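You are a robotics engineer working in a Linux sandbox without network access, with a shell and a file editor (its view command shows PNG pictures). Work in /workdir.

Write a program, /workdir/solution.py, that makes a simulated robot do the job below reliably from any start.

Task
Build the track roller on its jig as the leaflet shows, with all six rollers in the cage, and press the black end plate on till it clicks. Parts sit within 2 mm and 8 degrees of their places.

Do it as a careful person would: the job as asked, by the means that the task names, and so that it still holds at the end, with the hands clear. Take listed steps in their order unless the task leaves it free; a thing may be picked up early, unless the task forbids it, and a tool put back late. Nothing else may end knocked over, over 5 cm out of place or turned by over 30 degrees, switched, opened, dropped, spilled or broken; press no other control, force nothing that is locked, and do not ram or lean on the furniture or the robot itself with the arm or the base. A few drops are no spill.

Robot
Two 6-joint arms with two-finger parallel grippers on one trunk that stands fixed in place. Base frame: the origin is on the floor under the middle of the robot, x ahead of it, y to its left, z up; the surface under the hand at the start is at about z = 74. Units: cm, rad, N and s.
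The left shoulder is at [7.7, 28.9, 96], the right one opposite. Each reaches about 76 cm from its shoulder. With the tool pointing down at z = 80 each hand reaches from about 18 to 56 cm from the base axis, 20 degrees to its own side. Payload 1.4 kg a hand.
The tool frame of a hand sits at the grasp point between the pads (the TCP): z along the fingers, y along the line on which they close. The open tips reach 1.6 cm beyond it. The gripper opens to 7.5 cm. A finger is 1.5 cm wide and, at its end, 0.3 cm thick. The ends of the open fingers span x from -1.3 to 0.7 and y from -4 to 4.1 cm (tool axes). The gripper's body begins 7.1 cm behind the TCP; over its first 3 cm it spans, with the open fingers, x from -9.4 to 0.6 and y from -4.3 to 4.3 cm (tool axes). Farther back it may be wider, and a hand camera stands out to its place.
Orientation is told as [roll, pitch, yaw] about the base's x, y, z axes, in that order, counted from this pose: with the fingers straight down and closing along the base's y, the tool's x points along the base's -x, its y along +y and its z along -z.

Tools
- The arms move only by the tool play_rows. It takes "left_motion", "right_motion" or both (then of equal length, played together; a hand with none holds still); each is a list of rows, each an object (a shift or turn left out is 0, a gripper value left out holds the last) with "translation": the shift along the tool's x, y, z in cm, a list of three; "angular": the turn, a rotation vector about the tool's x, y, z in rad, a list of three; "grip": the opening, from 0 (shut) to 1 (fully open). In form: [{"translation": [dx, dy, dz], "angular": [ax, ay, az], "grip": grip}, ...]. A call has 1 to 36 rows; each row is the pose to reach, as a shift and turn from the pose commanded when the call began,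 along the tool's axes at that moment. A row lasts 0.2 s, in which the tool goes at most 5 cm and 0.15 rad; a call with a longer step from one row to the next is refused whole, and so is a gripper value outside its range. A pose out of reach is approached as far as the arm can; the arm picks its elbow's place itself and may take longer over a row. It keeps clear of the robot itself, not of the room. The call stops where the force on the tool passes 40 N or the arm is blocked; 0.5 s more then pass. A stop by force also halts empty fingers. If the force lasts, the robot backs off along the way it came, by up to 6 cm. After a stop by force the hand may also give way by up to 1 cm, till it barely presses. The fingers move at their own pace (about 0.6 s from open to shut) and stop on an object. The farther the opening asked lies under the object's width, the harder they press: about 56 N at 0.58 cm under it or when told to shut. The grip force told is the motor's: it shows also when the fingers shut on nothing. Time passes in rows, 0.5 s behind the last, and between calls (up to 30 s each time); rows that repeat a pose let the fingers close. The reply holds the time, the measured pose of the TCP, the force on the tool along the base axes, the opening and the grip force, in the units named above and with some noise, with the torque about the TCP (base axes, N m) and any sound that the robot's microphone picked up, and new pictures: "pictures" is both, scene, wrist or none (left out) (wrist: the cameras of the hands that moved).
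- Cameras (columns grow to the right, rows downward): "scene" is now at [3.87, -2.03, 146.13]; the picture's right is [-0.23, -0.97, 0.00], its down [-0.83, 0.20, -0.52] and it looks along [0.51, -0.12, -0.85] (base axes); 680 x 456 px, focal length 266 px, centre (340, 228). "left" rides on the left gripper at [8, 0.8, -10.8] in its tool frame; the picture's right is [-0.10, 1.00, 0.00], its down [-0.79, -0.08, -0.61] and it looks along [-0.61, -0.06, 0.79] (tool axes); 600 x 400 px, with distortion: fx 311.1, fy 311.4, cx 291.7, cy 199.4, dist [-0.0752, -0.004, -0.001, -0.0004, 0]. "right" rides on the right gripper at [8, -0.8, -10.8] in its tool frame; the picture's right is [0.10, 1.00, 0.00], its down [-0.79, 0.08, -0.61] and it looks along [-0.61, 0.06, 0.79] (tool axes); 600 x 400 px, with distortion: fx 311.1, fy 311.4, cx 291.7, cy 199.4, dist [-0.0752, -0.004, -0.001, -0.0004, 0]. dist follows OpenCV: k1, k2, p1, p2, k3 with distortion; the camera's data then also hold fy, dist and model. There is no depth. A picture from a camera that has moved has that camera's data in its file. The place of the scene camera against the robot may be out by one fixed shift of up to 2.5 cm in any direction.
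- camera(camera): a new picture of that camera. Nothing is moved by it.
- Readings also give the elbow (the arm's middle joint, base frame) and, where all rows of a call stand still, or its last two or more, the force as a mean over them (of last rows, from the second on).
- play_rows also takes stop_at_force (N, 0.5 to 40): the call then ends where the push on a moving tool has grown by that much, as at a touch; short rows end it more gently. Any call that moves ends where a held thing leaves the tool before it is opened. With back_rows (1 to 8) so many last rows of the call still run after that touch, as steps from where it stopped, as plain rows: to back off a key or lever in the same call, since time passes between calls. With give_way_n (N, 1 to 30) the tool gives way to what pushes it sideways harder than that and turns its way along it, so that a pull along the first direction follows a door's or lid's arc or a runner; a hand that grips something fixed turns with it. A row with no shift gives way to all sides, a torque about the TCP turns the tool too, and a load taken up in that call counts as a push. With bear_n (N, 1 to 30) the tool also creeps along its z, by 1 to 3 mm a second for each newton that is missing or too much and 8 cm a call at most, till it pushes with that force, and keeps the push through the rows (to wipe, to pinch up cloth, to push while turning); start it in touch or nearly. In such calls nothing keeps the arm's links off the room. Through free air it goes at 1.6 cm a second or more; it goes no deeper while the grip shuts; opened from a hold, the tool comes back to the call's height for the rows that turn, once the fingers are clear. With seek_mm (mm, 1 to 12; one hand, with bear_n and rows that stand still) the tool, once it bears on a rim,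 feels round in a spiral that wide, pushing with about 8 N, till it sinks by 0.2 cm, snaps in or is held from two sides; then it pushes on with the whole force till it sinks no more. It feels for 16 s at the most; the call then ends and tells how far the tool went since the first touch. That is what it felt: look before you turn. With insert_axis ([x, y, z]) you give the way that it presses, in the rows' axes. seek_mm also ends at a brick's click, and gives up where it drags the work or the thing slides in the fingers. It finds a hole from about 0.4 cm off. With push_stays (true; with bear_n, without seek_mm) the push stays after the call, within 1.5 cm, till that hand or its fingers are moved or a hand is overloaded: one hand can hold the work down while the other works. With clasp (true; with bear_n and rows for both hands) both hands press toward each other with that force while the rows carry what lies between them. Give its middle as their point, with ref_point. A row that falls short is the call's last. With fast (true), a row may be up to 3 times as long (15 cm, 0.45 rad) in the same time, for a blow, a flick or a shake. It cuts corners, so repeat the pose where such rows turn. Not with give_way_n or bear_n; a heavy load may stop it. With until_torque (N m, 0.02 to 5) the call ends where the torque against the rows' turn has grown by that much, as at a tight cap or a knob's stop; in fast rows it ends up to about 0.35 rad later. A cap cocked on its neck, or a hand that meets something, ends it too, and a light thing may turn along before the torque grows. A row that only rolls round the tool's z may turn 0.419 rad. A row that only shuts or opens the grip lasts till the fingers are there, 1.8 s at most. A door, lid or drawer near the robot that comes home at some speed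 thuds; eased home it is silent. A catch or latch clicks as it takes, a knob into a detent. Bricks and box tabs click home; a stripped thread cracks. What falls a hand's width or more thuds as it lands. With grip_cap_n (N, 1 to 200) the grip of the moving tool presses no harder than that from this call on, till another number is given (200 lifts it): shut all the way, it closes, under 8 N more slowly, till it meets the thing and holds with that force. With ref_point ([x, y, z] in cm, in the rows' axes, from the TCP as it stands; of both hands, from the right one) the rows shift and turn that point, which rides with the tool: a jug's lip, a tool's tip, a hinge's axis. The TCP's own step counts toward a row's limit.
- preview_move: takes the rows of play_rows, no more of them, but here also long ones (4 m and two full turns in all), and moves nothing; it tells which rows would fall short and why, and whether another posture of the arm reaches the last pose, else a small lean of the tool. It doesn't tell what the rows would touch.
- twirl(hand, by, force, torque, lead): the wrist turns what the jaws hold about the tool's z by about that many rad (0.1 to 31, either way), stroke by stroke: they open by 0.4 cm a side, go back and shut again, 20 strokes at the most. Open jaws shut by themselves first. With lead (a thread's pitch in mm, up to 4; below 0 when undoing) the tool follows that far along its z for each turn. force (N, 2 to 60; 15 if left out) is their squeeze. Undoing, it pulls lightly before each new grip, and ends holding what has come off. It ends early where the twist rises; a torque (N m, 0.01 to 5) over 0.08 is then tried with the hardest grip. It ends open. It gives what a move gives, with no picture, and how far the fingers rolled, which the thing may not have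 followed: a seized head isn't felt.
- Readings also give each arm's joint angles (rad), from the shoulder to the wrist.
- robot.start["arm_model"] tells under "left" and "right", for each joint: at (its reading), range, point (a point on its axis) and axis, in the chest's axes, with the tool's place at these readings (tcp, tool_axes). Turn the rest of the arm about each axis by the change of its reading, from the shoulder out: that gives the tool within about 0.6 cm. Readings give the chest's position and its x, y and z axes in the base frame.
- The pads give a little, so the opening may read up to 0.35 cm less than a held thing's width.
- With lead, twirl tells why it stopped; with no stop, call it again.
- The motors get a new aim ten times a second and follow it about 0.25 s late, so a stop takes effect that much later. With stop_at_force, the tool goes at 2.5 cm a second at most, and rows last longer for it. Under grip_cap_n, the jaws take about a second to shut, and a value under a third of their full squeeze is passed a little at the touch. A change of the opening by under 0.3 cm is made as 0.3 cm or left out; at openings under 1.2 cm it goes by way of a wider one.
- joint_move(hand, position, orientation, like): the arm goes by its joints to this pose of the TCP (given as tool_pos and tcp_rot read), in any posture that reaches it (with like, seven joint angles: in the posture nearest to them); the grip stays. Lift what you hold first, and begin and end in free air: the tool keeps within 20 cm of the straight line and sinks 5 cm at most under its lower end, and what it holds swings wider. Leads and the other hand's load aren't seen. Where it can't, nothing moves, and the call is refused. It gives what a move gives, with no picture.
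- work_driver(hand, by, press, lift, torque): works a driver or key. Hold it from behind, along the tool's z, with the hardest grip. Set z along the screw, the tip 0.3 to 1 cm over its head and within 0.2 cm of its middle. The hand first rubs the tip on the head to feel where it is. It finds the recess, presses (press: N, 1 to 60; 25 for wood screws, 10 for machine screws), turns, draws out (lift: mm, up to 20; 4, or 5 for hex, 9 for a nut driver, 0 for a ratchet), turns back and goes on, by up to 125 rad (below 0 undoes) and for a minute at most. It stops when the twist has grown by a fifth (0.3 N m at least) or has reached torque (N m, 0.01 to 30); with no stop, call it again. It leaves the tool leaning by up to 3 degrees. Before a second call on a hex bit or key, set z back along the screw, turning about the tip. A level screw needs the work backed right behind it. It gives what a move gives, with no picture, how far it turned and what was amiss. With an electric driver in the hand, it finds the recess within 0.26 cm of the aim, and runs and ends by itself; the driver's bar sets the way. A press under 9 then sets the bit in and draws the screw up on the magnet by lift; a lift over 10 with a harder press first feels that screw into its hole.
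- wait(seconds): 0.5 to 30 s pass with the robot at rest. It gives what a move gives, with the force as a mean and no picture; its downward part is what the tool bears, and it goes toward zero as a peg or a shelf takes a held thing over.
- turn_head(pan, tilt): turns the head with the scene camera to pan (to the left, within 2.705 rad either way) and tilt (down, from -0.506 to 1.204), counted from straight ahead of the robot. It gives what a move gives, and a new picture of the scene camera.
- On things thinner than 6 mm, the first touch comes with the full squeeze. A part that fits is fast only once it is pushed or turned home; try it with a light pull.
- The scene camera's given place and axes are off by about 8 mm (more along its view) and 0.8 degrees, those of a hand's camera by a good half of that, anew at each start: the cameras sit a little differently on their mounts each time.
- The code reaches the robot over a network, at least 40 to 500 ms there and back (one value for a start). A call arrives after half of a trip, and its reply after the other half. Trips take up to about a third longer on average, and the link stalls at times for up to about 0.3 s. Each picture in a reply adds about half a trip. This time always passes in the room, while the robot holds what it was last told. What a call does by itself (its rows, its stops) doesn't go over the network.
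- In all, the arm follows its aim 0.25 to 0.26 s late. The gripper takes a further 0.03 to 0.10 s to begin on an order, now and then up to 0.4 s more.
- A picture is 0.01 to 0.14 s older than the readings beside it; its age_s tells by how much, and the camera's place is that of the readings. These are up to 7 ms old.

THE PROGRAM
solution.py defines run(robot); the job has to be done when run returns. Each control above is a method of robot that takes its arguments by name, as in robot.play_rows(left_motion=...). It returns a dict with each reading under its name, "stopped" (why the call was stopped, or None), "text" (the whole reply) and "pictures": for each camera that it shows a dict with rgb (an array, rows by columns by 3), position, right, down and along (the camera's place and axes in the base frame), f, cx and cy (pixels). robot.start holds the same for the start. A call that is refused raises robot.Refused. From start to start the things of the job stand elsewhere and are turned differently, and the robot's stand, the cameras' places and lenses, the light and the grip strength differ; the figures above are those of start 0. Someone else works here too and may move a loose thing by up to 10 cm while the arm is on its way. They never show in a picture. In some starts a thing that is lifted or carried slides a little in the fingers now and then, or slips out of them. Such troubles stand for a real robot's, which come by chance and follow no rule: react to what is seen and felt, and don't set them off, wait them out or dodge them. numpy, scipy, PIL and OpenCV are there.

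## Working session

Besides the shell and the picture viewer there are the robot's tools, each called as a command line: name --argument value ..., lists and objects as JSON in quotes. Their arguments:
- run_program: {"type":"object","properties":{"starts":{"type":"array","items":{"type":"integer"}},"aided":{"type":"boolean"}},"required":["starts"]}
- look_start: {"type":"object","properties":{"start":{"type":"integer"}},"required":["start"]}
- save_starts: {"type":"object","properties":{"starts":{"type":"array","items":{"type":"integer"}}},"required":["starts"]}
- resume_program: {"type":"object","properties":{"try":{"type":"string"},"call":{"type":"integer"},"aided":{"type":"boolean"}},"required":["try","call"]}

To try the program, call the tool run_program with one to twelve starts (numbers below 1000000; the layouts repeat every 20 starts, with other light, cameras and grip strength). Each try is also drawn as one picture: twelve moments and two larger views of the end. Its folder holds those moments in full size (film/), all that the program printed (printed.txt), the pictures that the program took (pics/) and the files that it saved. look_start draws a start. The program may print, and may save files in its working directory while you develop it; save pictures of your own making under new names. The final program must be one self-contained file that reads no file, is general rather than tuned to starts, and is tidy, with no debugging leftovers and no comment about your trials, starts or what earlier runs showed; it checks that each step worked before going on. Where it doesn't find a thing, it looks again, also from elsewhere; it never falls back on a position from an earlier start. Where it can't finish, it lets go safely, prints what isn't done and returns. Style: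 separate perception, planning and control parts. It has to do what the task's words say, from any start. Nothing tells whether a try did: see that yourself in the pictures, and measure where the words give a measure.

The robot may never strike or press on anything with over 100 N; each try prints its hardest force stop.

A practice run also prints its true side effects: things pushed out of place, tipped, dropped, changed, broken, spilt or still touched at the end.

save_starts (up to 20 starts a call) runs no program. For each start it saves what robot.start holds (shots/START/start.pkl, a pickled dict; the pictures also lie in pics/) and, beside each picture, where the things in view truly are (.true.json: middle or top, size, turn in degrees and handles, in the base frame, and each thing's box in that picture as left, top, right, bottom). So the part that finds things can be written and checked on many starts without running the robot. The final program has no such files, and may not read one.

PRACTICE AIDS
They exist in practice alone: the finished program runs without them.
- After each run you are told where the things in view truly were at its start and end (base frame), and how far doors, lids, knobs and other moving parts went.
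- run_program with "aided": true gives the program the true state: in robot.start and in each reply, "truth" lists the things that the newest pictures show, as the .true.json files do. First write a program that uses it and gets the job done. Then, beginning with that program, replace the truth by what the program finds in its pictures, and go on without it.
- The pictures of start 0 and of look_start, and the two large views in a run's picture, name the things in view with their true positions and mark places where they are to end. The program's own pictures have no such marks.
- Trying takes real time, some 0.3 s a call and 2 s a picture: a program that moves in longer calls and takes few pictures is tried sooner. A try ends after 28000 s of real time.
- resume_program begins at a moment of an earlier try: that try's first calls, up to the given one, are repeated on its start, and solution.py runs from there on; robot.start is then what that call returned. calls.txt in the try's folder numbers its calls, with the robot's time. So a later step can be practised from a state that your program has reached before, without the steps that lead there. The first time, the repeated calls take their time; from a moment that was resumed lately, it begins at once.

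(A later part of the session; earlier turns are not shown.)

```bash
cd /workdir && cat src/e3_astray.py src/f_plan.py
```

```text
# ======================================================================================
# Perception: parts that have fallen askew
# ======================================================================================

def edge_field(view, bench):
    """At each pixel an edge's clarity (0 to 1), as a complex number turned by twice the
    angle of the edge's normal. The edges of the jig and the work are left out."""
    field = 0
    for channel, faintest in ((np.sqrt(view.light + 0.05), 0.02), (view.hue, 0.06)):
        across, down = (ndimage.gaussian_filter(channel, 0.8, order) for order in ((0, 1), (1, 0)))
        field = field + ((across + 1j * down) / faintest) ** 2
    strength, known = np.abs(field) + 1e-6, np.zeros_like(field)
    cores = [tubes(thing.pose, thing.kind.core) for thing in bench.built] + [tubes(bench.jig, JIG_BODY)]
    for pose, outline in [(bench.jig, jig_outline)] + [(thing.pose, thing.kind.contour) for thing in bench.built]:
        _, pixels, normals, _ = OutlineFitter(view, outline, (), cores).lay_out(pose)
        for step in range(-3, 4):
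            columns, rows = np.rint(pixels + step * normals[:, ::-1] * [1, -1]).astype(int).T
            known[rows, columns] = (normals @ [1, 1j]) ** 2
    known = 4 * ndimage.gaussian_filter(known, 1.3)
    explained = ramp((field * known.conj()).real / strength / np.maximum(np.abs(known), 1), 0.3, 0.7)
    return field / (1 + strength) * strength / ndimage.maximum_filter(strength, 3) * (1 - explained)


class Silhouettes:
    """How a part shows from any angle to its axis. Points are complex numbers about its
    middle, with its axis along the real ones: first those on its edges, then some within."""

    ON_EDGES, WITHIN, STEP = 48, 16, np.radians(3)

    def __init__(self, kind):
        aspects = [self.aspect(kind, angle) for angle in np.arange(self.STEP / 2, np.pi + self.STEP, self.STEP)]
        self.points, self.normals, lengths = (np.array(column, np.complex64) for column in zip(*aspects))
        self.weights = np.sqrt(lengths.real / lengths.real.mean())

    def aspect(self, kind, angle):
        """The points, their edges' normals (at twice their angles), and the edges' length."""
        frame = shift(kind.height / 2 * Z) @ turn(1, angle)
        eye = carry(frame, 20 * Z)
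        rows = kind.contour(eye)
        rays = rows[:, None, :3] + unit(eye - rows[:, None, :3]) * np.arange(0.05, 7, 0.05)[:, None]
        rows = rows[~tubes(np.eye(4), kind.core)(rays).any(1)]
        points, further = (local @ [-1, 1j, 0] / (1 - local[:, 2] / 20) for local in (
            carry(invert(frame), rows[:, :3] + way) for way in (0, 0.1 * rows[:, 3:6])))
        lengths = np.cumsum(np.abs(further - points))
        chosen = np.searchsorted(lengths, (np.arange(self.ON_EDGES) + 0.5) / self.ON_EDGES * lengths[-1])
        spots = np.random.default_rng(0).uniform(-1.4, 1.4, (600, 3)) * (X + Y) * kind.radius
        rays = carry(frame, spots[:, None] + np.arange(-3, 3, 0.1)[:, None] * Z)
        within = spots[tubes(np.eye(4), kind.bulk)(rays).any(1)] @ [-1, 1j, 0]
        return (np.r_[points[chosen], np.resize(within, self.WITHIN)],
                -np.exp(2j * np.angle(further - points))[chosen], lengths[-1])

    def scores(self, view, edges, off_colour, middles, axes):
        """How well a view bears out the part with each of the middles and axes. Edges that
        all run one way count for nothing."""
        ahead = unit(view.eye - middles)
        aspect = (np.arccos(np.clip((ahead * axes).sum(1), -1, 1)) / self.STEP).astype(int)
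        side = unit(np.cross(axes, ahead))
        origin, up, right = ((view.pixels(middles + way) @ [1, 1j]).astype(np.complex64)[:, None]
                             for way in (0, np.cross(ahead, side), side))
        pixels = origin + (up - origin) * self.points[aspect].real + (right - origin) * self.points[aspect].imag
        columns, rows = (np.clip(part + 0.5, 0, size - 1).astype(np.int32)
                         for part, size in zip((pixels.real, pixels.imag), view.size))
        normals, count = self.normals[aspect] * np.exp(2j * np.angle(up - origin)), self.ON_EDGES
        support = (edges[rows[:, :count], columns[:, :count]] * normals.conj()).real
        return (self.weights[aspect] * (support.mean(1) - np.abs((support * normals).mean(1)))
                - 0.15 * off_colour[rows[:, count:], columns[:, count:]].mean(1))


class Rummage:
    """Finds a part that lies at any lean, from several views. Many random poses compete
    and are bettered step by step, while the pictures' edges are blurred ever less."""

    # How many poses go on, the blur in pixels, and the length of their steps.
    ROUNDS = ((6000, 3.0, 0.18), (3000, 2.5, 0.15), (1500, 2.0, 0.12), (800, 1.5, 0.09),
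              (400, 1.2, 0.06), (200, 0.8, 0.05), (200, 0.6, 0.03), (200, 0.6, 0.02))

    def __init__(self, views, bench, kind):
        self.views, self.bench, self.kind, self.silhouettes = views, bench, kind, Silhouettes(kind)
        self.rng = np.random.default_rng(0)
        self.edges, self.off_colours = [], []
        for view in views:
            shown = np.pad(view.unblocked[2:-2, 2:-2], 2)
            colour = {CAGE: view.brass, ROLLER: view.steel}.get(kind, view.mirror)
            self.edges.append((edge_field(view, bench) * shown).astype(np.complex64))
            self.off_colours.append((1 - colour) * shown + 0.5 * (1 - shown))

    def poses(self, middles, axes):
        """Poses with these middles and axes, whose y is level."""
        leaning = turn(2, np.arctan2(axes[:, 1], axes[:, 0])) @ turn(1, np.arccos(np.clip(axes[:, 2], -1, 1)))
        return shift(middles) @ leaning @ shift(-self.kind.height / 2 * Z)

    def guesses(self, point, reach, count=400000):
        """Middles and axes at which the part could rest on the bench or the work."""
        kind, random = self.kind, self.rng.random
        axes = unit(self.rng.normal(size=(count, 3)))
        middles = point * (X + Y) + reach * random((count, 1)) * spoke(2 * np.pi * random(count))
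        lowest = np.max([radius * np.hypot(*axes.T[:2]) - (z - kind.height / 2) * axes[:, 2]
                         for radius, z in kind.corners], axis=0)
        lift = np.where(apart(middles, self.bench.axis) < kind.radius + 2.2, 5.2 * random(count), 1.2 * random(count) ** 2)
        return middles + (TABLE + lowest + lift)[:, None] * Z, axes

    def scores(self, middles, axes, edges):
        batches = np.array_split(np.arange(len(middles)), len(middles) // 4000 + 1)
        return np.concatenate([np.mean([self.silhouettes.scores(*sight, middles[batch], axes[batch])
                                        for sight in zip(self.views, edges, self.off_colours)], axis=0)
                               for batch in batches])

    def clashes(self, middles, axes, play):
        """A penalty for reaching by more than play into the table, the jig or the work."""
        depths = self.bench.depths(carried(self.poses(middles, axes), self.kind.skin))
        return 0.5 * np.maximum(depths.max(1) - play, 0)

    def search(self, point, reach, least):
        """The things within reach of the point that score over least, the likeliest first."""
        middles, axes = self.guesses(point, reach)
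        scale = np.sqrt(max(self.kind.radius, 1.2) / 2.6)
        for count, blur, step in self.ROUNDS:
            edges = [ndimage.gaussian_filter(field, scale * blur) * max(scale * blur, 1) ** 0.7 for field in self.edges]
            scores, play = self.scores(middles, axes, edges), 0.15 + 1.7 * step
            best = np.argsort(-scores)[:4 * count]
            scores[best] -= self.clashes(middles[best], axes[best], play)
            best = best[np.argsort(-scores[best])[:count]]
            middles, axes, scores = middles[best], axes[best], scores[best]
            for _ in range(16):
                moved = middles + step * scale * self.rng.normal(size=middles.shape)
                turned = unit(axes + 0.5 * step / scale * self.rng.normal(size=axes.shape))
                trials = self.scores(moved, turned, edges)
                trials[trials > scores] -= self.clashes(moved[trials > scores], turned[trials > scores], play)
                better = trials > scores
                middles[better], axes[better], scores[better] = moved[better], turned[better], trials[better]
        if self.kind in (TYRE, ROLLER):
            axes *= np.sign(axes[:, 2:])
        things = []
        for score, pose in sorted(zip(scores, self.poses(middles, axes)), key=lambda pair: -pair[0]):
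            thing = Thing(self.kind, pose, float(score))
            if score > least and all(apart(thing.middle, other.middle) > self.kind.radius for other in things):
                things.append(thing)
        dbg('rummage', self.kind.name, scores.max(), [(t.score, t.middle - self.bench.axis, np.degrees(lean_of(t.pose))) for t in things[:3]]) #dbg
        return things

# ======================================================================================
# Planning
# ======================================================================================

TILTS = np.radians([-33, -24, -12, 0, 8, 15, 22, 29, 36, 43, 50])
RIGHTING_TILTS = np.radians([(-25, 50), (-21, 53), (-17, 55)])
RISE = 2.5
PRESS_OPENING, PRESS_FORCE = 3.0, 30


def hand_points(opening):
    """Points on the skin of the hand, in the tool's frame, densest at the fingertips."""
    points = []
    for z in (TIP, 1.3, 1.0, 0.6, 0.1, -0.5, -1.2, -2.0, -2.7, -3.8, -4.7, -6.0):
        xs = np.linspace(finger_back(z), TIP_FRONT, 4 if z > 0 else 6)
        points += [(x, side * (opening / 2 + depth), z) for x in xs for side in (1, -1)
                   for depth in (0, finger_thickness(z))]
    points += [(x, y, -7.1) for x in (-9.4, -6, -3, TIP_FRONT) for y in (-4.4, -2, 0, 2, 4.4)]
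    points += [(x, y, z) for x, z in ((4, -10.1), (8, -10.1), (10.1, -12.2), (9, -15))
               for y in (-2.9, 0, 2.9)]
    points += [(-4.4 + 3.5 * x, 3.5 * y, z) for x, y, _ in spoke(np.arange(8) * np.pi / 4)
               for z in (-13, -18, -23)]
    return np.array(points)


def skin(opening, load=None):
    """Points on the hand and on the part it holds, in the tool's frame."""
    return np.vstack([hand_points(opening)] + ([carry(load.pose, load.kind.skin)] if load else []))


def stand_off(model, tool, points):
    """How far the tool has to move out to pass the platform on its way up or down."""
    spots = model.on_base(tool[None], points)
    return float(np.max((PLATFORM + 2.3 - spots[..., 0])[spots[..., 2] < PLATFORM_TOP + 0.5], initial=0))


def way_up(tools):
    """From where a hand comes down, for each cm of height: from straight above, or along
    its fingers if they lean far back, as they do to reach under something."""
    return np.where(tools[..., 2, :1] > 0.48, tools[..., :3, 2] / tools[..., 2, 2:3], Z)


def grasp_pose(kind, foot, yaw, tilt):
    """The tool pose(s) that hold a part whose underside is at foot."""
    yaw, tilt = np.broadcast_arrays(yaw, tilt)
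    pad = 0.05 + 0.2 * np.clip(tilt / 0.5, -1, 1)
    if kind is FALLEN_ROLLER:
        pad = np.where(tilt <= RIGHTING_TILTS[-1, 0], 0.35, pad - 0.3)
    ahead = TIP * np.sin(tilt) - pad * np.cos(tilt)
    below = TIP * np.cos(tilt) + np.maximum(TIP_FRONT * np.sin(tilt), TIP_BACK * np.sin(tilt))
    return hand_pose(foot - ahead[..., None] * spoke(yaw) + (kind.grip_height + below)[..., None] * Z,
                     yaw, tilt)


def grasp_yaws(kind, pose):
    """The turns of the hand at which the fingers may take a part."""
    if kind.facets:
        return heading_of(pose) + np.arange(kind.facets) * 2 * np.pi / kind.facets
    return np.radians(np.arange(0, 360, 10))


@dataclass
class Move:
    """A way to take a thing and put it down: the arm, its yaw and tilt at either end, and
    where the part is to be."""

    cost: float
    side: str = None
    take: tuple = None
    put: tuple = None
    goal: np.ndarray = None


class Planner:
    """Chooses arms, grasps and paths that keep clear of the bench's things. It shuns poses
    like those in failures."""

    TOO_COSTLY = 12.0

    def __init__(self, bench, models):
        self.bench, self.models = bench, models
        self.failures = {side: [] for side in models}

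    def reach_cost(self, side, tools, rise):
        model = self.models[side]
        angles = model.angles(np.stack([tools, shift(rise * Z) @ tools]))
        slack = model.kin.slack(angles).min(0)
        return np.where(slack > 0.035, 2 * np.exp(-np.abs(slack) / 0.12) + 0.5 * angles[0, :, 4] ** 2, np.inf)

    def clearance(self, side, tools, points, without=None):
        """How far the points keep from known solids, and how far above unknown things.
        The robot itself insists on a gap at the platform."""
        spots = carried(tools, points)
        room = np.where(points[:, 2] < -3, spots[..., 2] - TABLE - 0.5, 9).min(1)
        for solid in self.bench.solids(without):
            near = solid.beyond(place_of(tools)) < 18
            if near.any():
                room[near] = np.minimum(room[near], solid.distance(spots[near]).min(1))
        for height in (0, 2.2):
            true, reckoned = off_platform(self.models[side].on_base(shift(height * way_up(tools)) @ tools, points))
            gap = np.where(points[:, 2] < -4, 1.5, 0.9)
            room = np.minimum(room, np.minimum(true - 0.4, reckoned - gap).min(1))
        heights = self.bench.grid.lookup(self.bench.heights, spots)
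        return room, np.where(heights > 0, spots[..., 2] - TABLE - heights, 9).min(1)

    def sight_cost(self, side, tools, point, without=None):
        """Above zero where something stands between the camera and the point."""
        model = self.models[side]
        rays = point + (place_of(tools @ model.mount())[:, None] - point) * np.linspace(0.1, 1, 25)[:, None]
        room = np.min([solid.distance(rays) for solid in self.bench.solids(without)]
                      + [off_platform(rays - model.origin) - 0.5], axis=0)
        return ramp(-room.min(1), -1.0, 0.0)

    def cost(self, side, tools, opening, without=None, rise=6.0):
        """How awkward each pose is for an arm; infinite where it can't be taken."""
        costs = self.reach_cost(side, tools, rise)
        able = np.isfinite(costs)
        if able.any():
            room, headroom = self.clearance(side, tools[able], hand_points(opening), without)
            cramped = 0.8 / (np.clip(room, 0, 2) + 0.1) + 2 * np.maximum(1.5 - headroom, 0)
            costs[able] += np.where((room > 0.12) & (headroom > -3.5), cramped, np.inf)
        for failed in self.failures[side]:
            alike = np.einsum("nij,ij->n", tools[:, :3, :3], failed[:3, :3]) > 1 + 2 * np.cos(0.4)
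            costs += 2.0 * (alike & (apart(place_of(tools), place_of(failed)) < 3.5))
        return costs

    def grasp_costs(self, side, kind, pose, tilts, opening, without=None):
        """For each tilt, the least cost of holding a part at pose, and the yaw for it."""
        yaws = grasp_yaws(kind, pose)
        tools = grasp_pose(kind, place_of(pose), yaws, tilts[:, None]).reshape(-1, 4, 4)
        costs = self.cost(side, tools, opening, without)
        raised = shift(2 * Z) @ tools
        costs += 2 * self.sight_cost(side, raised, place_of(pose) + (kind.height + 1) * Z, without)
        if apart(place_of(pose), self.bench.axis) < 3:
            jig = invert(raised @ self.models[side].mount()) @ self.bench.jig
            costs += 3 * ramp(-jig[:, 1, 3] / jig[:, 2, 3], 0.38, 0.6)
        costs = costs.reshape(len(tilts), -1)
        return costs.min(1), yaws[costs.argmin(1)]

    def mounting(self, thing, last_side=None):
        """The best move of a part onto the jig. A roller is best seen with the hand upright."""
        kind = thing.kind
        if kind is FALLEN_ROLLER or thing.askew:
            return Move(np.inf)
        goals = [seat @ shift(kind.fall * Z) for seat in self.bench.seats(kind)]
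        dislike = np.where(TILTS < 0.55, 3 * np.tan(0.6 + np.clip(TILTS, 0, 0.55)) - 2, np.inf)
        return self.transfer(thing, goals, last_side, dislike if kind is ROLLER else 0)

    def transfer(self, thing, goals, last_side=None, dislike=0):
        """The best move of a thing to one of the goal poses. dislike: a cost for each tilt."""
        best, kind = Move(np.inf), thing.kind
        for side in self.models:
            take, take_yaws = self.grasp_costs(side, kind, thing.pose, TILTS, kind.opening, thing)
            take += 4 * (TILTS - 0.1) ** 2 + dislike + 0.5 * (side != last_side)
            for goal in goals if np.isfinite(take).any() else ():
                put, put_yaws = self.grasp_costs(side, kind, goal, TILTS, release_opening(kind), thing)
                k = np.argmin(take + put)
                if take[k] + put[k] < best.cost:
                    best = Move(take[k] + put[k], side, (take_yaws[k], TILTS[k]), (put_yaws[k], TILTS[k]), goal)
        return best

    def righting(self, thing):
        """The best move that stands a fallen roller up, by tilting the hand that holds it."""
        best, (first, last) = Move(np.inf), RIGHTING_TILTS.T
        yaws = np.radians(np.arange(0, 360, 15))
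        for side in self.models:
            take, take_yaws = self.grasp_costs(side, FALLEN_ROLLER, thing.pose, first, ROLLER.opening, thing)
            for k in np.flatnonzero(np.isfinite(take)):
                for spot in self.free_spots(thing, 16):
                    tools = righted_pose(first[k], spot, yaws, last[k])
                    put = self.cost(side, tools, ROLLER.opening, thing) + 0.03 * apart(spot, thing.foot)
                    if take[k] + put.min() < best.cost:
                        best = Move(take[k] + put.min(), side, (take_yaws[k], first[k]),
                                    (yaws[put.argmin()], last[k]), upright(spot))
        return best

    def free_spots(self, thing, count):
        """Places on the bare table, within easy reach, with the most room round them."""
        bench = self.bench
        cells = bench.grid.points(TABLE)[::8, ::8]
        room = np.min([bench.distance_to((bench.heights > 0) | bench.scenery)[::8, ::8]]
                      + [solid.beyond(cells) for solid in bench.solids(thing)], axis=0)
        reach = np.min([np.abs(apart(cells, model.kin.base) - 38) for model in self.models.values()], axis=0)
        fit = (room > thing.kind.radius + 2.5) & (cells[..., 0] > PLATFORM + 10) & (
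            apart(cells, bench.axis) > 11) & (np.abs(carry(invert(bench.jig), cells)[..., 1]) < bench.BAY - 5)
        worth = np.minimum(room, 8) - 0.5 * np.maximum(reach - 4, 0) - 0.1 * apart(cells, thing.foot)
        spots = []
        for spot in cells[fit][np.argsort(-worth[fit])]:
            if len(spots) < count and all(apart(spot, other) > 4 for other in spots + [thing.foot]):
                spots.append(spot)
        return spots

    def relay(self, thing, last_side=None):
        """The best move to a free spot, from where the next one will be easier."""
        goals = []
        for spot in self.free_spots(thing, 16):
            shoulder = min((model.kin.base for model in self.models.values()), key=lambda base: apart(base, spot))
            goals.append(upright(spot, np.arctan2(*(spot - shoulder)[1::-1])))
        if thing.kind is FALLEN_ROLLER:
            goals.sort(key=lambda goal: min(
                self.grasp_costs(side, thing.kind, goal, RIGHTING_TILTS[:, 0], ROLLER.opening, thing)[0].min()
                for side in self.models))
        return self.transfer(thing, goals[:4], last_side)

    def rescue(self, thing):
        """The arm and tool pose that take a part lying askew across its level diameter, so that
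        a tilt of the hand will set it up. A roller may have to be pinched lengthwise instead."""
        kind, axis = thing.kind, thing.pose[:3, 2]
        yaws, tilts, bites = (values.ravel() for values in np.meshgrid(
            heading_of(thing.pose) + np.radians(np.arange(0, 360, 10)), np.radians(np.arange(-35, 56, 5)),
            (-0.2, 0, 0.2, 0.4, 0.7)))
        tools = hand_pose(carry(thing.pose, kind.waist * Z), yaws, tilts) @ shift(np.outer(bites - TIP, Z))
        axes = axis @ tools[:, :3, :3]
        upright_tilts = np.arctan2(-axes[:, 0], -axes[:, 2])
        dislike = np.where(np.abs(axes[:, 1]) < 0.12, 3 * (upright_tilts - 0.1) ** 2 + 20 * np.abs(axes[:, 1]), np.inf)
        if kind is ROLLER:
            dislike[np.abs(np.sin(yaws - heading_of(thing.pose))) > 0.99] = 12
        dislike += np.interp(bites, (-0.2, 0.2, 0.7), (30 if kind is ROLLER else np.inf, 3, 0))
        tools, dislike = tools[np.isfinite(dislike)], dislike[np.isfinite(dislike)]
        costs = {side: dislike + self.cost(side, tools, rescue_opening(kind), thing) for side in self.models}
        return self.cheapest(dict.fromkeys(costs, tools), costs)

    def unloading(self, side, load):
        """The tool pose that puts the held part on a free spot, as upright as may be; or None."""
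        yaws, tilts = (values.ravel() for values in np.meshgrid(
            np.radians(np.arange(0, 360, 20)), np.radians(np.arange(-70, 76, 2.5))))
        tools = hand_pose(0 * Z, yaws, tilts)
        parts = tools @ load.pose
        hand, part = (carried(*points)[..., 2].min(1) for points in (
            (tools, hand_points(FULL_OPENING)), (parts, load.kind.skin)))
        falls = np.maximum(part - hand + np.where(np.abs(tilts - 0.15) < 0.7, 0.15, 0.9), 0)
        leans = np.arccos(np.clip(parts[:, 2, 2], -1, 1))
        if load.kind is ROLLER:
            leans = np.minimum(leans, np.abs(leans - np.pi / 2) + 0.5)
        dislike = 10 * leans + 30 * np.maximum(leans - 1.15, 0) + 3 * falls
        tools = shift(np.outer(falls - part, Z) - place_of(parts) * (X + Y)) @ tools
        likely = dislike < dislike.min() + 4
        spots = self.free_spots(Thing(load.kind, upright(self.bench.axis)), 12)
        if not spots:
            return None
        tools = np.vstack([shift(spot) @ tools[likely] for spot in spots])
        costs = np.tile(dislike[likely], len(spots)) + self.cost(side, tools, rescue_opening(load.kind))
        return self.cheapest({side: tools}, {side: costs})[1]

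    def pressing(self, last_side=None):
        """The arm and tool pose in which the fingertips stand on the seated end plate."""
        yaws = np.radians(np.arange(0, 360, 10))
        tools = hand_pose(self.bench.axis + (END_PLATE.seat + END_PLATE.height + TIP) * Z, yaws, 0 * yaws)
        costs = {side: self.cost(side, shift(0.6 * Z) @ tools, PRESS_OPENING) + 0.5 * (side != last_side)
                 for side in self.models}
        return self.cheapest(dict.fromkeys(costs, tools), costs)

    @staticmethod
    def cheapest(tools, costs):
        """The arm and pose of the least cost; Nones if no arm can take any."""
        side = min(costs, key=lambda side: costs[side].min())
        return (side, tools[side][costs[side].argmin()]) if np.isfinite(costs[side].min()) else (None, None)

    def sweep(self):
        """Points whose close views cover the job's part of the bench, the nearest first."""
        points = carry(self.bench.jig, [(x, y, 0) for x in (-20, -7, 9) for y in (-17, 0, 17)])
        points[:, 0] = np.maximum(points[:, 0], PLATFORM + 5)
        return [point + 5 * Z for point in points]

    def aimed(self, side, point, yaws, tilts, aims):
        """Tool poses in which the point lies at aims, given in the camera's frame."""
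        return hand_pose(point, yaws, tilts) @ shift(-carry(self.models[side].mount(), aims))

    def viewpoint(self, point, last_side=None, without=None, avoid=()):
        """The arm and tool pose for a steep, close look at point, unlike those in avoid."""
        yaws, tilts, slopes, ranges = (values.ravel() for values in np.meshgrid(
            np.radians(np.arange(0, 360, 15)), np.radians(np.arange(-25, 51, 12.5)),
            (-0.3, -0.17), (17.5, 21, 25)))
        tools, costs = {}, {}
        for side, model in self.models.items():
            tools[side] = self.aimed(side, point, yaws, tilts, ranges[:, None] * (Z + np.outer(slopes, Y)))
            eyes = place_of(tools[side] @ model.mount())
            costs[side] = (self.cost(side, tools[side], FULL_OPENING, rise=RISE) + 0.15 * ranges
                           + 3 * apart(eyes, point) / np.maximum(eyes[:, 2] - point[2], 1)
                           + 8 * self.sight_cost(side, tools[side], point, without)
                           + sum(4 * ramp(-np.linalg.norm(eyes - eye, axis=1), -12, -4) for eye in avoid)
                           + 1.5 * (side != last_side))
        return self.cheapest(tools, costs)

    def tour(self, side, count, rng):
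        """Tool poses from which the arm's camera sees the jig in many different ways."""
        yaws, tilts, across, down, ranges = rng.uniform(
            (-np.pi, -0.4, -0.35, -0.38, 18), (np.pi, 0.6, 0.35, -0.25, 27), (4000, 5)).T
        aims = unit(np.c_[across, down, np.ones_like(down)]) * ranges[:, None]
        tools = self.aimed(side, self.bench.axis + Z, yaws, tilts, aims)
        tools = tools[self.reach_cost(side, tools, RISE) < 1.5]
        room, headroom = self.clearance(side, tools, hand_points(FULL_OPENING))
        tools = tools[(room > 3.0) & (headroom > 3.5) & (tools[:, 2, 3] > TABLE + 9)][:count]
        return tools[np.argsort(self.models[side].angles(tools)[:, 5])]

    def route(self, side, start, end, opening, load=None):
        """Joint rows from start to end, lifted over whatever is between. load: the part
        that rides with the tool."""
        model, bench = self.models[side], self.bench
        first, last = model.tool(start), model.tool(end)
        count = int(max(np.abs(end - start).max() / 0.07, 1.2 * np.linalg.norm(place_of(last - first)) / 2.2)) + 2
        angles = np.linspace(start, end, count)
        tools = np.array([model.tool(row) for row in angles])
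        points = skin(opening, load)
        spots = carried(tools, points)
        tallest = max([kind.height for kind in PARTS if bench.missing(kind) - (load is not None and kind is load.kind)] + [2.0])
        roof = TABLE + np.maximum(bench.grid.lookup(ndimage.maximum_filter(bench.heights, 11), spots), tallest)
        for solid in bench.solids():
            roof = np.where(solid.beyond(spots) < 2.0, np.maximum(roof, solid.top), roof)
        roof[model.on_base(tools, points)[..., 0].min(0) < PLATFORM + 1.9] = PLATFORM_TOP + 0.8
        needed = np.maximum(roof + (2.5 if load is None else 1.4) - spots[..., 2], 0).max(1)
        steps = np.abs(np.arange(count) - np.arange(count)[:, None])
        lifts = (needed - 1.0 * np.maximum(steps - 1, 0)).max(1)
        up, down = (np.arange(0, lifts[k], 1.0) for k in (0, -1))
        path = np.vstack([shift(np.outer(up, Z)) @ first, shift(np.outer(lifts, Z)) @ tools,
                          shift(np.outer(down[::-1], Z)) @ last])
        return list(np.clip(model.angles(path), *(model.kin.limits + [0.01, -0.01]).T))[1:]


def release_opening(kind):
    return kind.grip_width + 0.6 if kind is ROLLER else kind.opening


def rescue_opening(kind):
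    return min(2 * kind.radius + 2.0, FULL_OPENING)


def righted_pose(first_tilt, spot, yaw, tilt):
    """The tool pose(s) in which a fallen roller, taken at first_tilt, stands on its edge at spot."""
    middle = carry(invert(grasp_pose(FALLEN_ROLLER, 0 * Z, 0.0, first_tilt)), ROLLER.radius * Z)
    lean = np.pi / 2 - (tilt - first_tilt)
    height = ROLLER.height / 2 * np.cos(lean) + ROLLER.radius * np.sin(lean)
    return hand_pose(spot + height * Z + 0 * spoke(yaw), yaw, tilt) @ shift(-middle)
```

```bash
cd /workdir && cat src/g_arm.py dev.py dev_drop.py ev.py show.py t46.py t41.py
```

```text
# ======================================================================================
# Control: one arm
# ======================================================================================


class Mishap(Exception):
    """A step went wrong in a way that another attempt may mend."""


class Arm:
    """Moves one arm along joint paths and makes up for the friction in its joints.

    Each joint is commanded ahead by what it trails, and exact poses are always entered
    from the same side. What is left of the error goes into the believed command.
    """

    TRAIL = np.array([0.004, 0.020, 0.010, 0.008, 0.010, 0.014])
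    SIDEWAYS = np.array([1.0, 0, 0, 0, 1.0, 1.0])
    WIND_UP = 0.018
    ROWS_A_CALL = 36

    def __init__(self, robot, side):
        self.robot, self.side = robot, side
        self.kin = Kinematics(robot.start, side)
        self.grip, self.clicks = 1.0, 0
        self.read(robot.start)
        self.forget_command()

    def read(self, reply):
        tool = shift(reply[self.side + "_tool_pos"])
        tool[:3, :3] = Rotation.from_euler("xyz", reply[self.side + "_tcp_rot"]).as_matrix()
        self.angles = self.kin.angles(tool @ FINGERS_DOWN)
        self.width = float(reply[self.side + "_width"])
        self.clicks += any(sound in str(reply.get("heard")) for sound in ("snap", "click"))
        self.reply = reply

    def forget_command(self):
        """After a stop the command is unknown: take it to be where the arm is."""
        self.command, self.goal = self.angles.copy(), self.angles.copy()
        self.course = np.zeros(6)

    def send(self, steps, **options):
        rows = [{"translation": step[:3].tolist(), "angular": step[3:].tolist(), "grip": self.grip}
                for step in steps]
        try:
            self.read(self.robot.play_rows(**{self.side + "_motion": rows}, **options))
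        except self.robot.Refused as refusal:
            self.forget_command()
            raise Mishap(f"a move was refused: {refusal}") from refusal

    def press(self, force, back):
        """Bears along the fingers till something clicks, then eases the command back till
        the tool has come away by back."""
        clicks = self.clicks
        for _ in range(2):
            self.send(np.zeros((25, 6)), bear_n=force)
            dbg('  bear', self.reply[self.side + '_contact_force'], self.reply[self.side + '_tool_pos'], self.reply.get('heard')) #dbg
            if self.clicks > clicks or self.reply["stopped"]:
                break
        pressed = self.kin.tool(self.angles)
        for _ in range(24):
            self.send(np.outer([0.4, 0.8, 1.2], np.r_[-Z, 0, 0, 0]))
            if step_between(pressed, self.kin.tool(self.angles))[2] < -back:
                break
        dbg('  back', self.reply[self.side + '_contact_force'], self.reply[self.side + '_tool_pos']) #dbg
        self.forget_command()

    def play(self, commands, **options):
        """Plays rows of joint commands. Tells whether they ran to their end."""
        commands = [row for start, end in zip([self.command] + commands, commands)
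                    for row in self.rows_between(start, end, 4.4, 0.135)]
        for first in range(0, len(commands), self.ROWS_A_CALL):
            part = commands[first:first + self.ROWS_A_CALL]
            start = self.kin.tool(self.command)
            self.send([step_between(start, pose) for pose in self.kin.tool(np.array(part))], **options)
            self.command = np.array(part[-1])
            short = "out of reach" in self.reply["text"] and np.abs(self.angles - self.command).max() > 0.06
            if self.reply["stopped"] or short:
                self.forget_command()
                return False
        return True

    def rows_between(self, start, end, pace, swing=0.075):
        """Joint rows from start to end, with at most pace cm and swing rad in each."""
        step = step_between(self.kin.tool(start), self.kin.tool(end))
        count = max(np.linalg.norm(step[:3]) / pace, np.linalg.norm(step[3:]) / swing,
                    np.abs(end - start).max() / swing)
        return list(np.linspace(start, end, int(count) + 2)[1:])

    def follow(self, rows, learn=0.0, **options):
        """Goes through joint rows, and makes up for that share of the error at the end."""
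        commands, run = [], np.zeros(6)
        for row in rows:
            move = row - self.goal
            course = np.where(np.abs(move) > 4e-4, np.sign(move), self.course)
            run = np.where(course == self.course, run, 0) + np.abs(move)
            self.goal, self.course = row, course
            commands.append(row + course * self.TRAIL)
        if not self.play(commands + commands[-1:], **options):
            return False
        self.command = self.command + np.where(run > 0.012, self.angles - self.goal, 0) * learn
        return True


class Hand:
    """An arm together with its model: it goes to true poses, grips and looks."""

    def __init__(self, robot, side):
        self.robot, self.side, self.arm = robot, side, Arm(robot, side)
        stated = stated_pose(robot.start["pictures"][side])
        self.model = ArmModel(self.arm.kin, invert(self.arm.kin.tool(self.arm.angles)) @ stated)
        self.rest = np.array([0.95 if side == "left" else -0.95, -0.15, 1.55, 1.6, 0, 0])
        self.load, self.errand = None, self.tool

    @property
    def tool(self):
        return self.model.tool(self.arm.angles)

    @property
    def aim(self):
        return self.model.tool(self.arm.goal)

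    def angles(self, tools):
        return np.clip(self.model.angles(tools), *(self.arm.kin.limits + [0.005, -0.005]).T)

    def picture(self):
        self.arm.play([self.arm.command], pictures="wrist")
        return self.arm.reply["pictures"][self.side], self.arm.angles, self.arm.width

    def view(self, picture=None):
        picture, angles, width = picture or self.picture()
        dbg(pose=self.model.camera(angles), tool=self.model.tool(angles), width=width, load=self.load and (self.load.kind.name, self.load.pose)) #dbg
        return View(picture, self.model.camera(angles),
                    [hand_blocker(self.model.tool(angles), width + 0.1), self.model.in_platform])

    @property
    def holds(self):
        return self.load is not None and self.arm.width > self.load.kind.grip_width - 0.6

    @property
    def carried(self):
        """The held part, where it now is in the room."""
        return Thing(self.load.kind, self.tool @ self.load.pose)

    def follow(self, rows, learn=1.0, **options):
        self.errand = self.model.tool(rows[-1])
        ran = self.arm.follow(rows, learn, **options)
        if self.load and not self.holds:
            raise Mishap(f"the {self.load.kind.name} left the fingers")
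        if not ran:
            raise Mishap(f"the {self.side} arm was stopped: {self.arm.reply['stopped'] or 'out of reach'}")

    def line(self, start, end, pace):
        """Joint rows along the straight line between two sets of angles."""
        first = self.model.tool(start)
        step = step_between(first, self.model.tool(end))
        shares = np.linspace(0, 1, int(np.linalg.norm(step[:3]) / pace) + 2)[1:]
        rows = self.angles(np.array([first @ nudge(share * step) for share in shares]))
        rows += np.outer(shares, end - rows[-1]) + np.outer(1 - shares, start - self.angles(first))
        return list(np.where(Arm.SIDEWAYS, start + np.outer(shares, end - start), rows))

    def above(self, angles, height=RISE):
        """The angles that lift the tool by height, slanting away from the platform if that
        is close. But for this, the joints that move the tool sideways stay as they are."""
        lifted = shift(height * Z) @ self.model.tool(angles)
        out = min(stand_off(self.model, lifted, skin(self.arm.width, self.load)), height)
        return self.angles(shift(out * X) @ lifted) + Arm.SIDEWAYS * (angles - self.angles(lifted))

    def rise(self, height):
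        self.follow(self.line(self.arm.goal, self.above(self.arm.goal, max(height, 0)), 0.6), 0.0)

    def stroke(self, tool, pace=0.35, slant=0 * Z):
        """Goes down to a pose. The joints that move the tool sideways are left alone, but for
        making up the level offset slant."""
        end = self.angles(tool)
        end = np.where(Arm.SIDEWAYS, self.arm.goal + end - self.angles(shift(slant) @ tool), end)
        self.follow(self.line(self.arm.goal, end, pace), 0.0)

    def enter(self, tool, learn=1.0):
        """Comes down to a nearby pose, with each joint arriving from its usual side."""
        end = self.angles(tool)
        top, wind_up = self.above(end), Arm.SIDEWAYS * Arm.WIND_UP
        below = place_of(tool)[2] + RISE - place_of(self.aim)[2]
        start = self.above(self.arm.goal, max(below - 1, 0))
        self.follow(self.line(self.arm.goal, start, 0.8) + self.arm.rows_between(start, top - wind_up, 1.0)
                    + [top - share * wind_up for share in (1, 0.6, 0.25, 0)] + self.line(top, end, 0.4), learn)

    def settle(self, tool, tolerance=0.05):
        """Enters a pose over again until the motors read that the fingertips are there."""
        for attempt in range(5):
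            self.enter(tool, 0.5 if attempt else 1.0)
            if apart(carry(self.tool, TIP * Z), carry(tool, TIP * Z)) < tolerance * (1 + attempt / 3):
                return

    def open(self, opening):
        self.load = None
        self.move_fingers(opening)

    def move_fingers(self, opening):
        self.arm.grip = opening / FULL_OPENING
        self.arm.play([self.arm.command] * 3)

import pickle, time, traceback
np.set_printoptions(precision=2,suppress=True,linewidth=170)
class Log:
    def __init__(s,robot):
        s.r=robot; s.start=robot.start; s.Refused=robot.Refused; s.n=0; s.log=[(0,'start',{},s.strip(robot.start))]; s.lines=[]
    def strip(s,d):
        d=dict(d); d['pictures']={c:{k:(cv2.imencode('.png',v,[cv2.IMWRITE_PNG_COMPRESSION,1])[1] if k=='rgb' else v) for k,v in p.items()} for c,p in (d.get('pictures') or {}).items()}; d['tag']=None; return d
    def __getattr__(s,n):
        def f(*a,**kw):
            s.n+=1; d=getattr(s.r,n)(*a,**kw); s.log.append((s.n,n,kw,s.strip(d)))
            if d.get('stopped'): dbg('STOPPED',d['stopped'])
            return d
        return f
def fmt(a):
    if isinstance(a,(float,np.floating)): return '%.2f'%a
    if isinstance(a,(list,tuple)): return '['+' '.join(fmt(x) for x in a)+']'
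    if isinstance(a,np.ndarray): return '['+' '.join('%.1f'%x for x in a.ravel())+']'
    return str(a)
def dbg(*a,**kw):
    d=LOG.log[-1][3]
    if 'fits' in kw: d.setdefault('fits',[]).extend(kw.pop('fits'))
    d.update(kw)
    if a: LOG.lines.append('%d '%LOG.n+' '.join(fmt(x) for x in a))
job_run=run
def run(robot):
    global LOG
    LOG=Log(robot)
    try: job_run(LOG)
    except Exception: dbg(traceback.format_exc()); print(traceback.format_exc()[-600:])
    finally:
        pickle.dump(LOG.log,open('log.pkl','wb')); open('dbg.txt','w').write('\n'.join(LOG.lines)+'\n')

real_insert=Handler.insert
DROPS={}
def insert(self,move):
    hand,kind=self.hand,self.hand.load.kind
    if not DROPS:
        DROPS['rng']=rng=np.random.default_rng(int(abs(sum(LOG.start['left_tool_pos'])*1000+sum(LOG.start['right_tool_pos'])*77700)))
        DROPS['todo']=PLAN(rng)
    rng=DROPS['rng']; key=(kind.name,6-self.bench.missing(ROLLER) if kind is ROLLER else 0)
    if key not in DROPS['todo']: return real_insert(self,move)
    DROPS['todo'].remove(key)
    goal=upright(place_of(move.goal),move.put[0])
    off=rng.uniform(0.2,1.2 if kind is ROLLER else 1.6)*spoke(rng.uniform(0,6.3))+(TABLE+kind.entry+rng.uniform(0.7,3.0)-goal[2,3])*Z
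    self.mover.approach(shift(off)@goal@invert(hand.load.pose))
    load=hand.load; dbg('DROPPED',kind.name,off); hand.open(kind.opening); hand.rise(2.0); hand.move_fingers(0); hand.load=load
    raise Mishap('test drop')
Handler.insert=insert
def PLAN(rng): return [('inner race',0),('cage',0),('tyre',0),('end plate',0)]+[('roller',int(k)) for k in rng.permutation(6)[:2]]
# usage: ev.py runprefix : condensed events
import sys,glob,re
for r in sorted(glob.glob(f'/workdir/runs/{sys.argv[1]}*')):
    print('==',r.split('/')[-1],open(r+'/printed.txt').read().strip()[-200:])
    for l in open(r+'/dbg.txt'):
        if re.search(sys.argv[2] if len(sys.argv)>2 else 'MISHAP|STOP|felt|Trace|Error|down',l): print('  ',l.rstrip()[:int(sys.argv[3]) if len(sys.argv)>3 else 150])
# usage: show.py run n1 n2 ... [-s halfsize cm] : crops round the TCP with fitted outlines
from lib import *
KINDS={k.name:k for k in PARTS+(FALLEN_ROLLER,)}
def crop(d,half=4.5,px=440,lines=True,at=None):
    p=pic(d); v=View(p,d['pose'],[hand_blocker(d['tool'],d['width']+0.1)]); uv=[]
    for name,pose in (d.get('fits',[]) if lines else []):
        o,b=(jig_outline,JIG_BODY) if name=='jig' else (prongs_outline,()) if name=='prongs' else (KINDS[name].outline,KINDS[name].core)
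        uv.append(OutlineFitter(v,o,b).lay_out(pose)[1])
    P=carry(d['tool'],[0,0,3]) if at is None else at; c=v.pixels(P); k=311/np.linalg.norm(v.eye-P)*half
    return label(draw(p['rgb'],uv,box=(*(c-k),*(c+k)),sc=px/2/k,rad=14),(d['run'][-12:],d['n']))
if __name__=='__main__':
    a=sys.argv[1:]; half=4.5; px=440; lines='-n' not in a; a=[x for x in a if x!='-n']
    if '-s' in a: i=a.index('-s'); half=float(a[i+1]); del a[i:i+2]
    if '-p' in a: i=a.index('-p'); px=int(a[i+1]); del a[i:i+2]
    L=load(a[0]); ims=[]
    for n in a[1:]:
        d=[d for d in L if d['n']<=int(n) and 'pose' in d and d['pictures']][-1]; ims.append(crop(d,half,px,lines))
    mont(ims,'a.png',min(len(ims),1760//px))
from t41 import *
KIND={k.name:k for k in PARTS}
def views_of(c):
    vs=[]
    for d in c['ds']:
        v=View(pic(d),d['pose'],[hand_blocker(d['tool'],d['width']+0.1)]); v.unblocked; v.pose=d['insp']['tied']; v.rgb=pic(d)['rgb']; vs.append(v)
    return vs
def truths(c):
    J=c['ds'][0]['insp']['jig']; T=[t for e in c['ds'] for t in truth(e)]
    b=[t for t in T if t['name']=='roller block'][0]
    to=J@invert(upright(np.r_[b['centre'][:2],74],np.radians(b['yaw']+90))@shift([1.5,13.5,0]))
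    return [(carry(to,t['centre']),t['tilt']) for t in T if t['name']==NAMES[c['kind']]]
def bench_of(c):
    I=c['ds'][0]['insp']; B=Bench.__new__(Bench); B.jig=I['jig']; B.built=[Thing(KIND[n],p) for n,p in I['built']]; return B
def job(c):
    kind=KIND[c['kind']]; B=bench_of(c); t=time.time(); T=truths(c)
    out=Rummage(views_of(c),B,kind).search(B.axis,7 if kind is ROLLER else 11); t=time.time()-t
    def f(o):
        e,tt=min([(np.linalg.norm(o.middle-p),tt) for p,tt in T]); return '%.2f e%.1f t%.0f/%d'%(o.score,e,np.degrees(lean_of(o.pose)),tt)
    return f"{c['run'][-3:]} {c['n']} {c['kind']} {t:.0f}s "+' | '.join(f(o) for o in out[:3])
if __name__=='__main__':
    from multiprocessing import Pool
    with Pool() as p: print('\n'.join(p.map(job,list(cases(sys.argv[1])),1)))
from lib import *
import sys
NAMES={'inner race':'flanged inner race','cage':'brass cage','tyre':'steel tyre','roller':'bearing roller','end plate':'black end plate'}
def cases(pat):
    for r in sorted(glob.glob(f'/workdir/runs/{pat}*')):
        L=load(r); cur=None
        for d in L:
            if 'drop' in d:
                if cur: yield cur
                cur=dict(run=r[-12:],kind=d['drop'][0],at=d['drop'][1],ds=[],n=d['n'])
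            if 'insp' in d: cur['ds'].append(d)
        if cur: yield cur
if __name__=='__main__':
    ims=[]
    for c in cases('026'):
        d=c['ds'][0]; J=d['insp']['jig']
        ts={tuple(t['centre']):t for e in c['ds'] for t in truth(e) if t['name']==NAMES[c['kind']] and (c['kind']!='roller' or apart(t['centre'],J[:3,3])<16)}
        print(c['run'],c['n'],c['kind'],[(round(float(apart(t['centre'],J[:3,3])),1),t['centre'][2],t['tilt']) for t in ts.values() if c['kind']!='roller' or t['tilt']>3 or t['centre'][2]>78],[e['insp']['tied'] is not None for e in c['ds']])
        p=pic(d); v=View(p,d['pose']); P=J[:3,3]+3*Z; cc=v.pixels(P); k=311/np.linalg.norm(v.eye-P)*9
        ims.append(label(draw(p['rgb'],[],box=(*(cc-k),*(cc+k)),sc=290/2/k),(c['run'][-3:],c['n'])))
    ims=[cv2.resize(i,(290,290)) for i in ims]
    mont(ims,'a.png',6)
```

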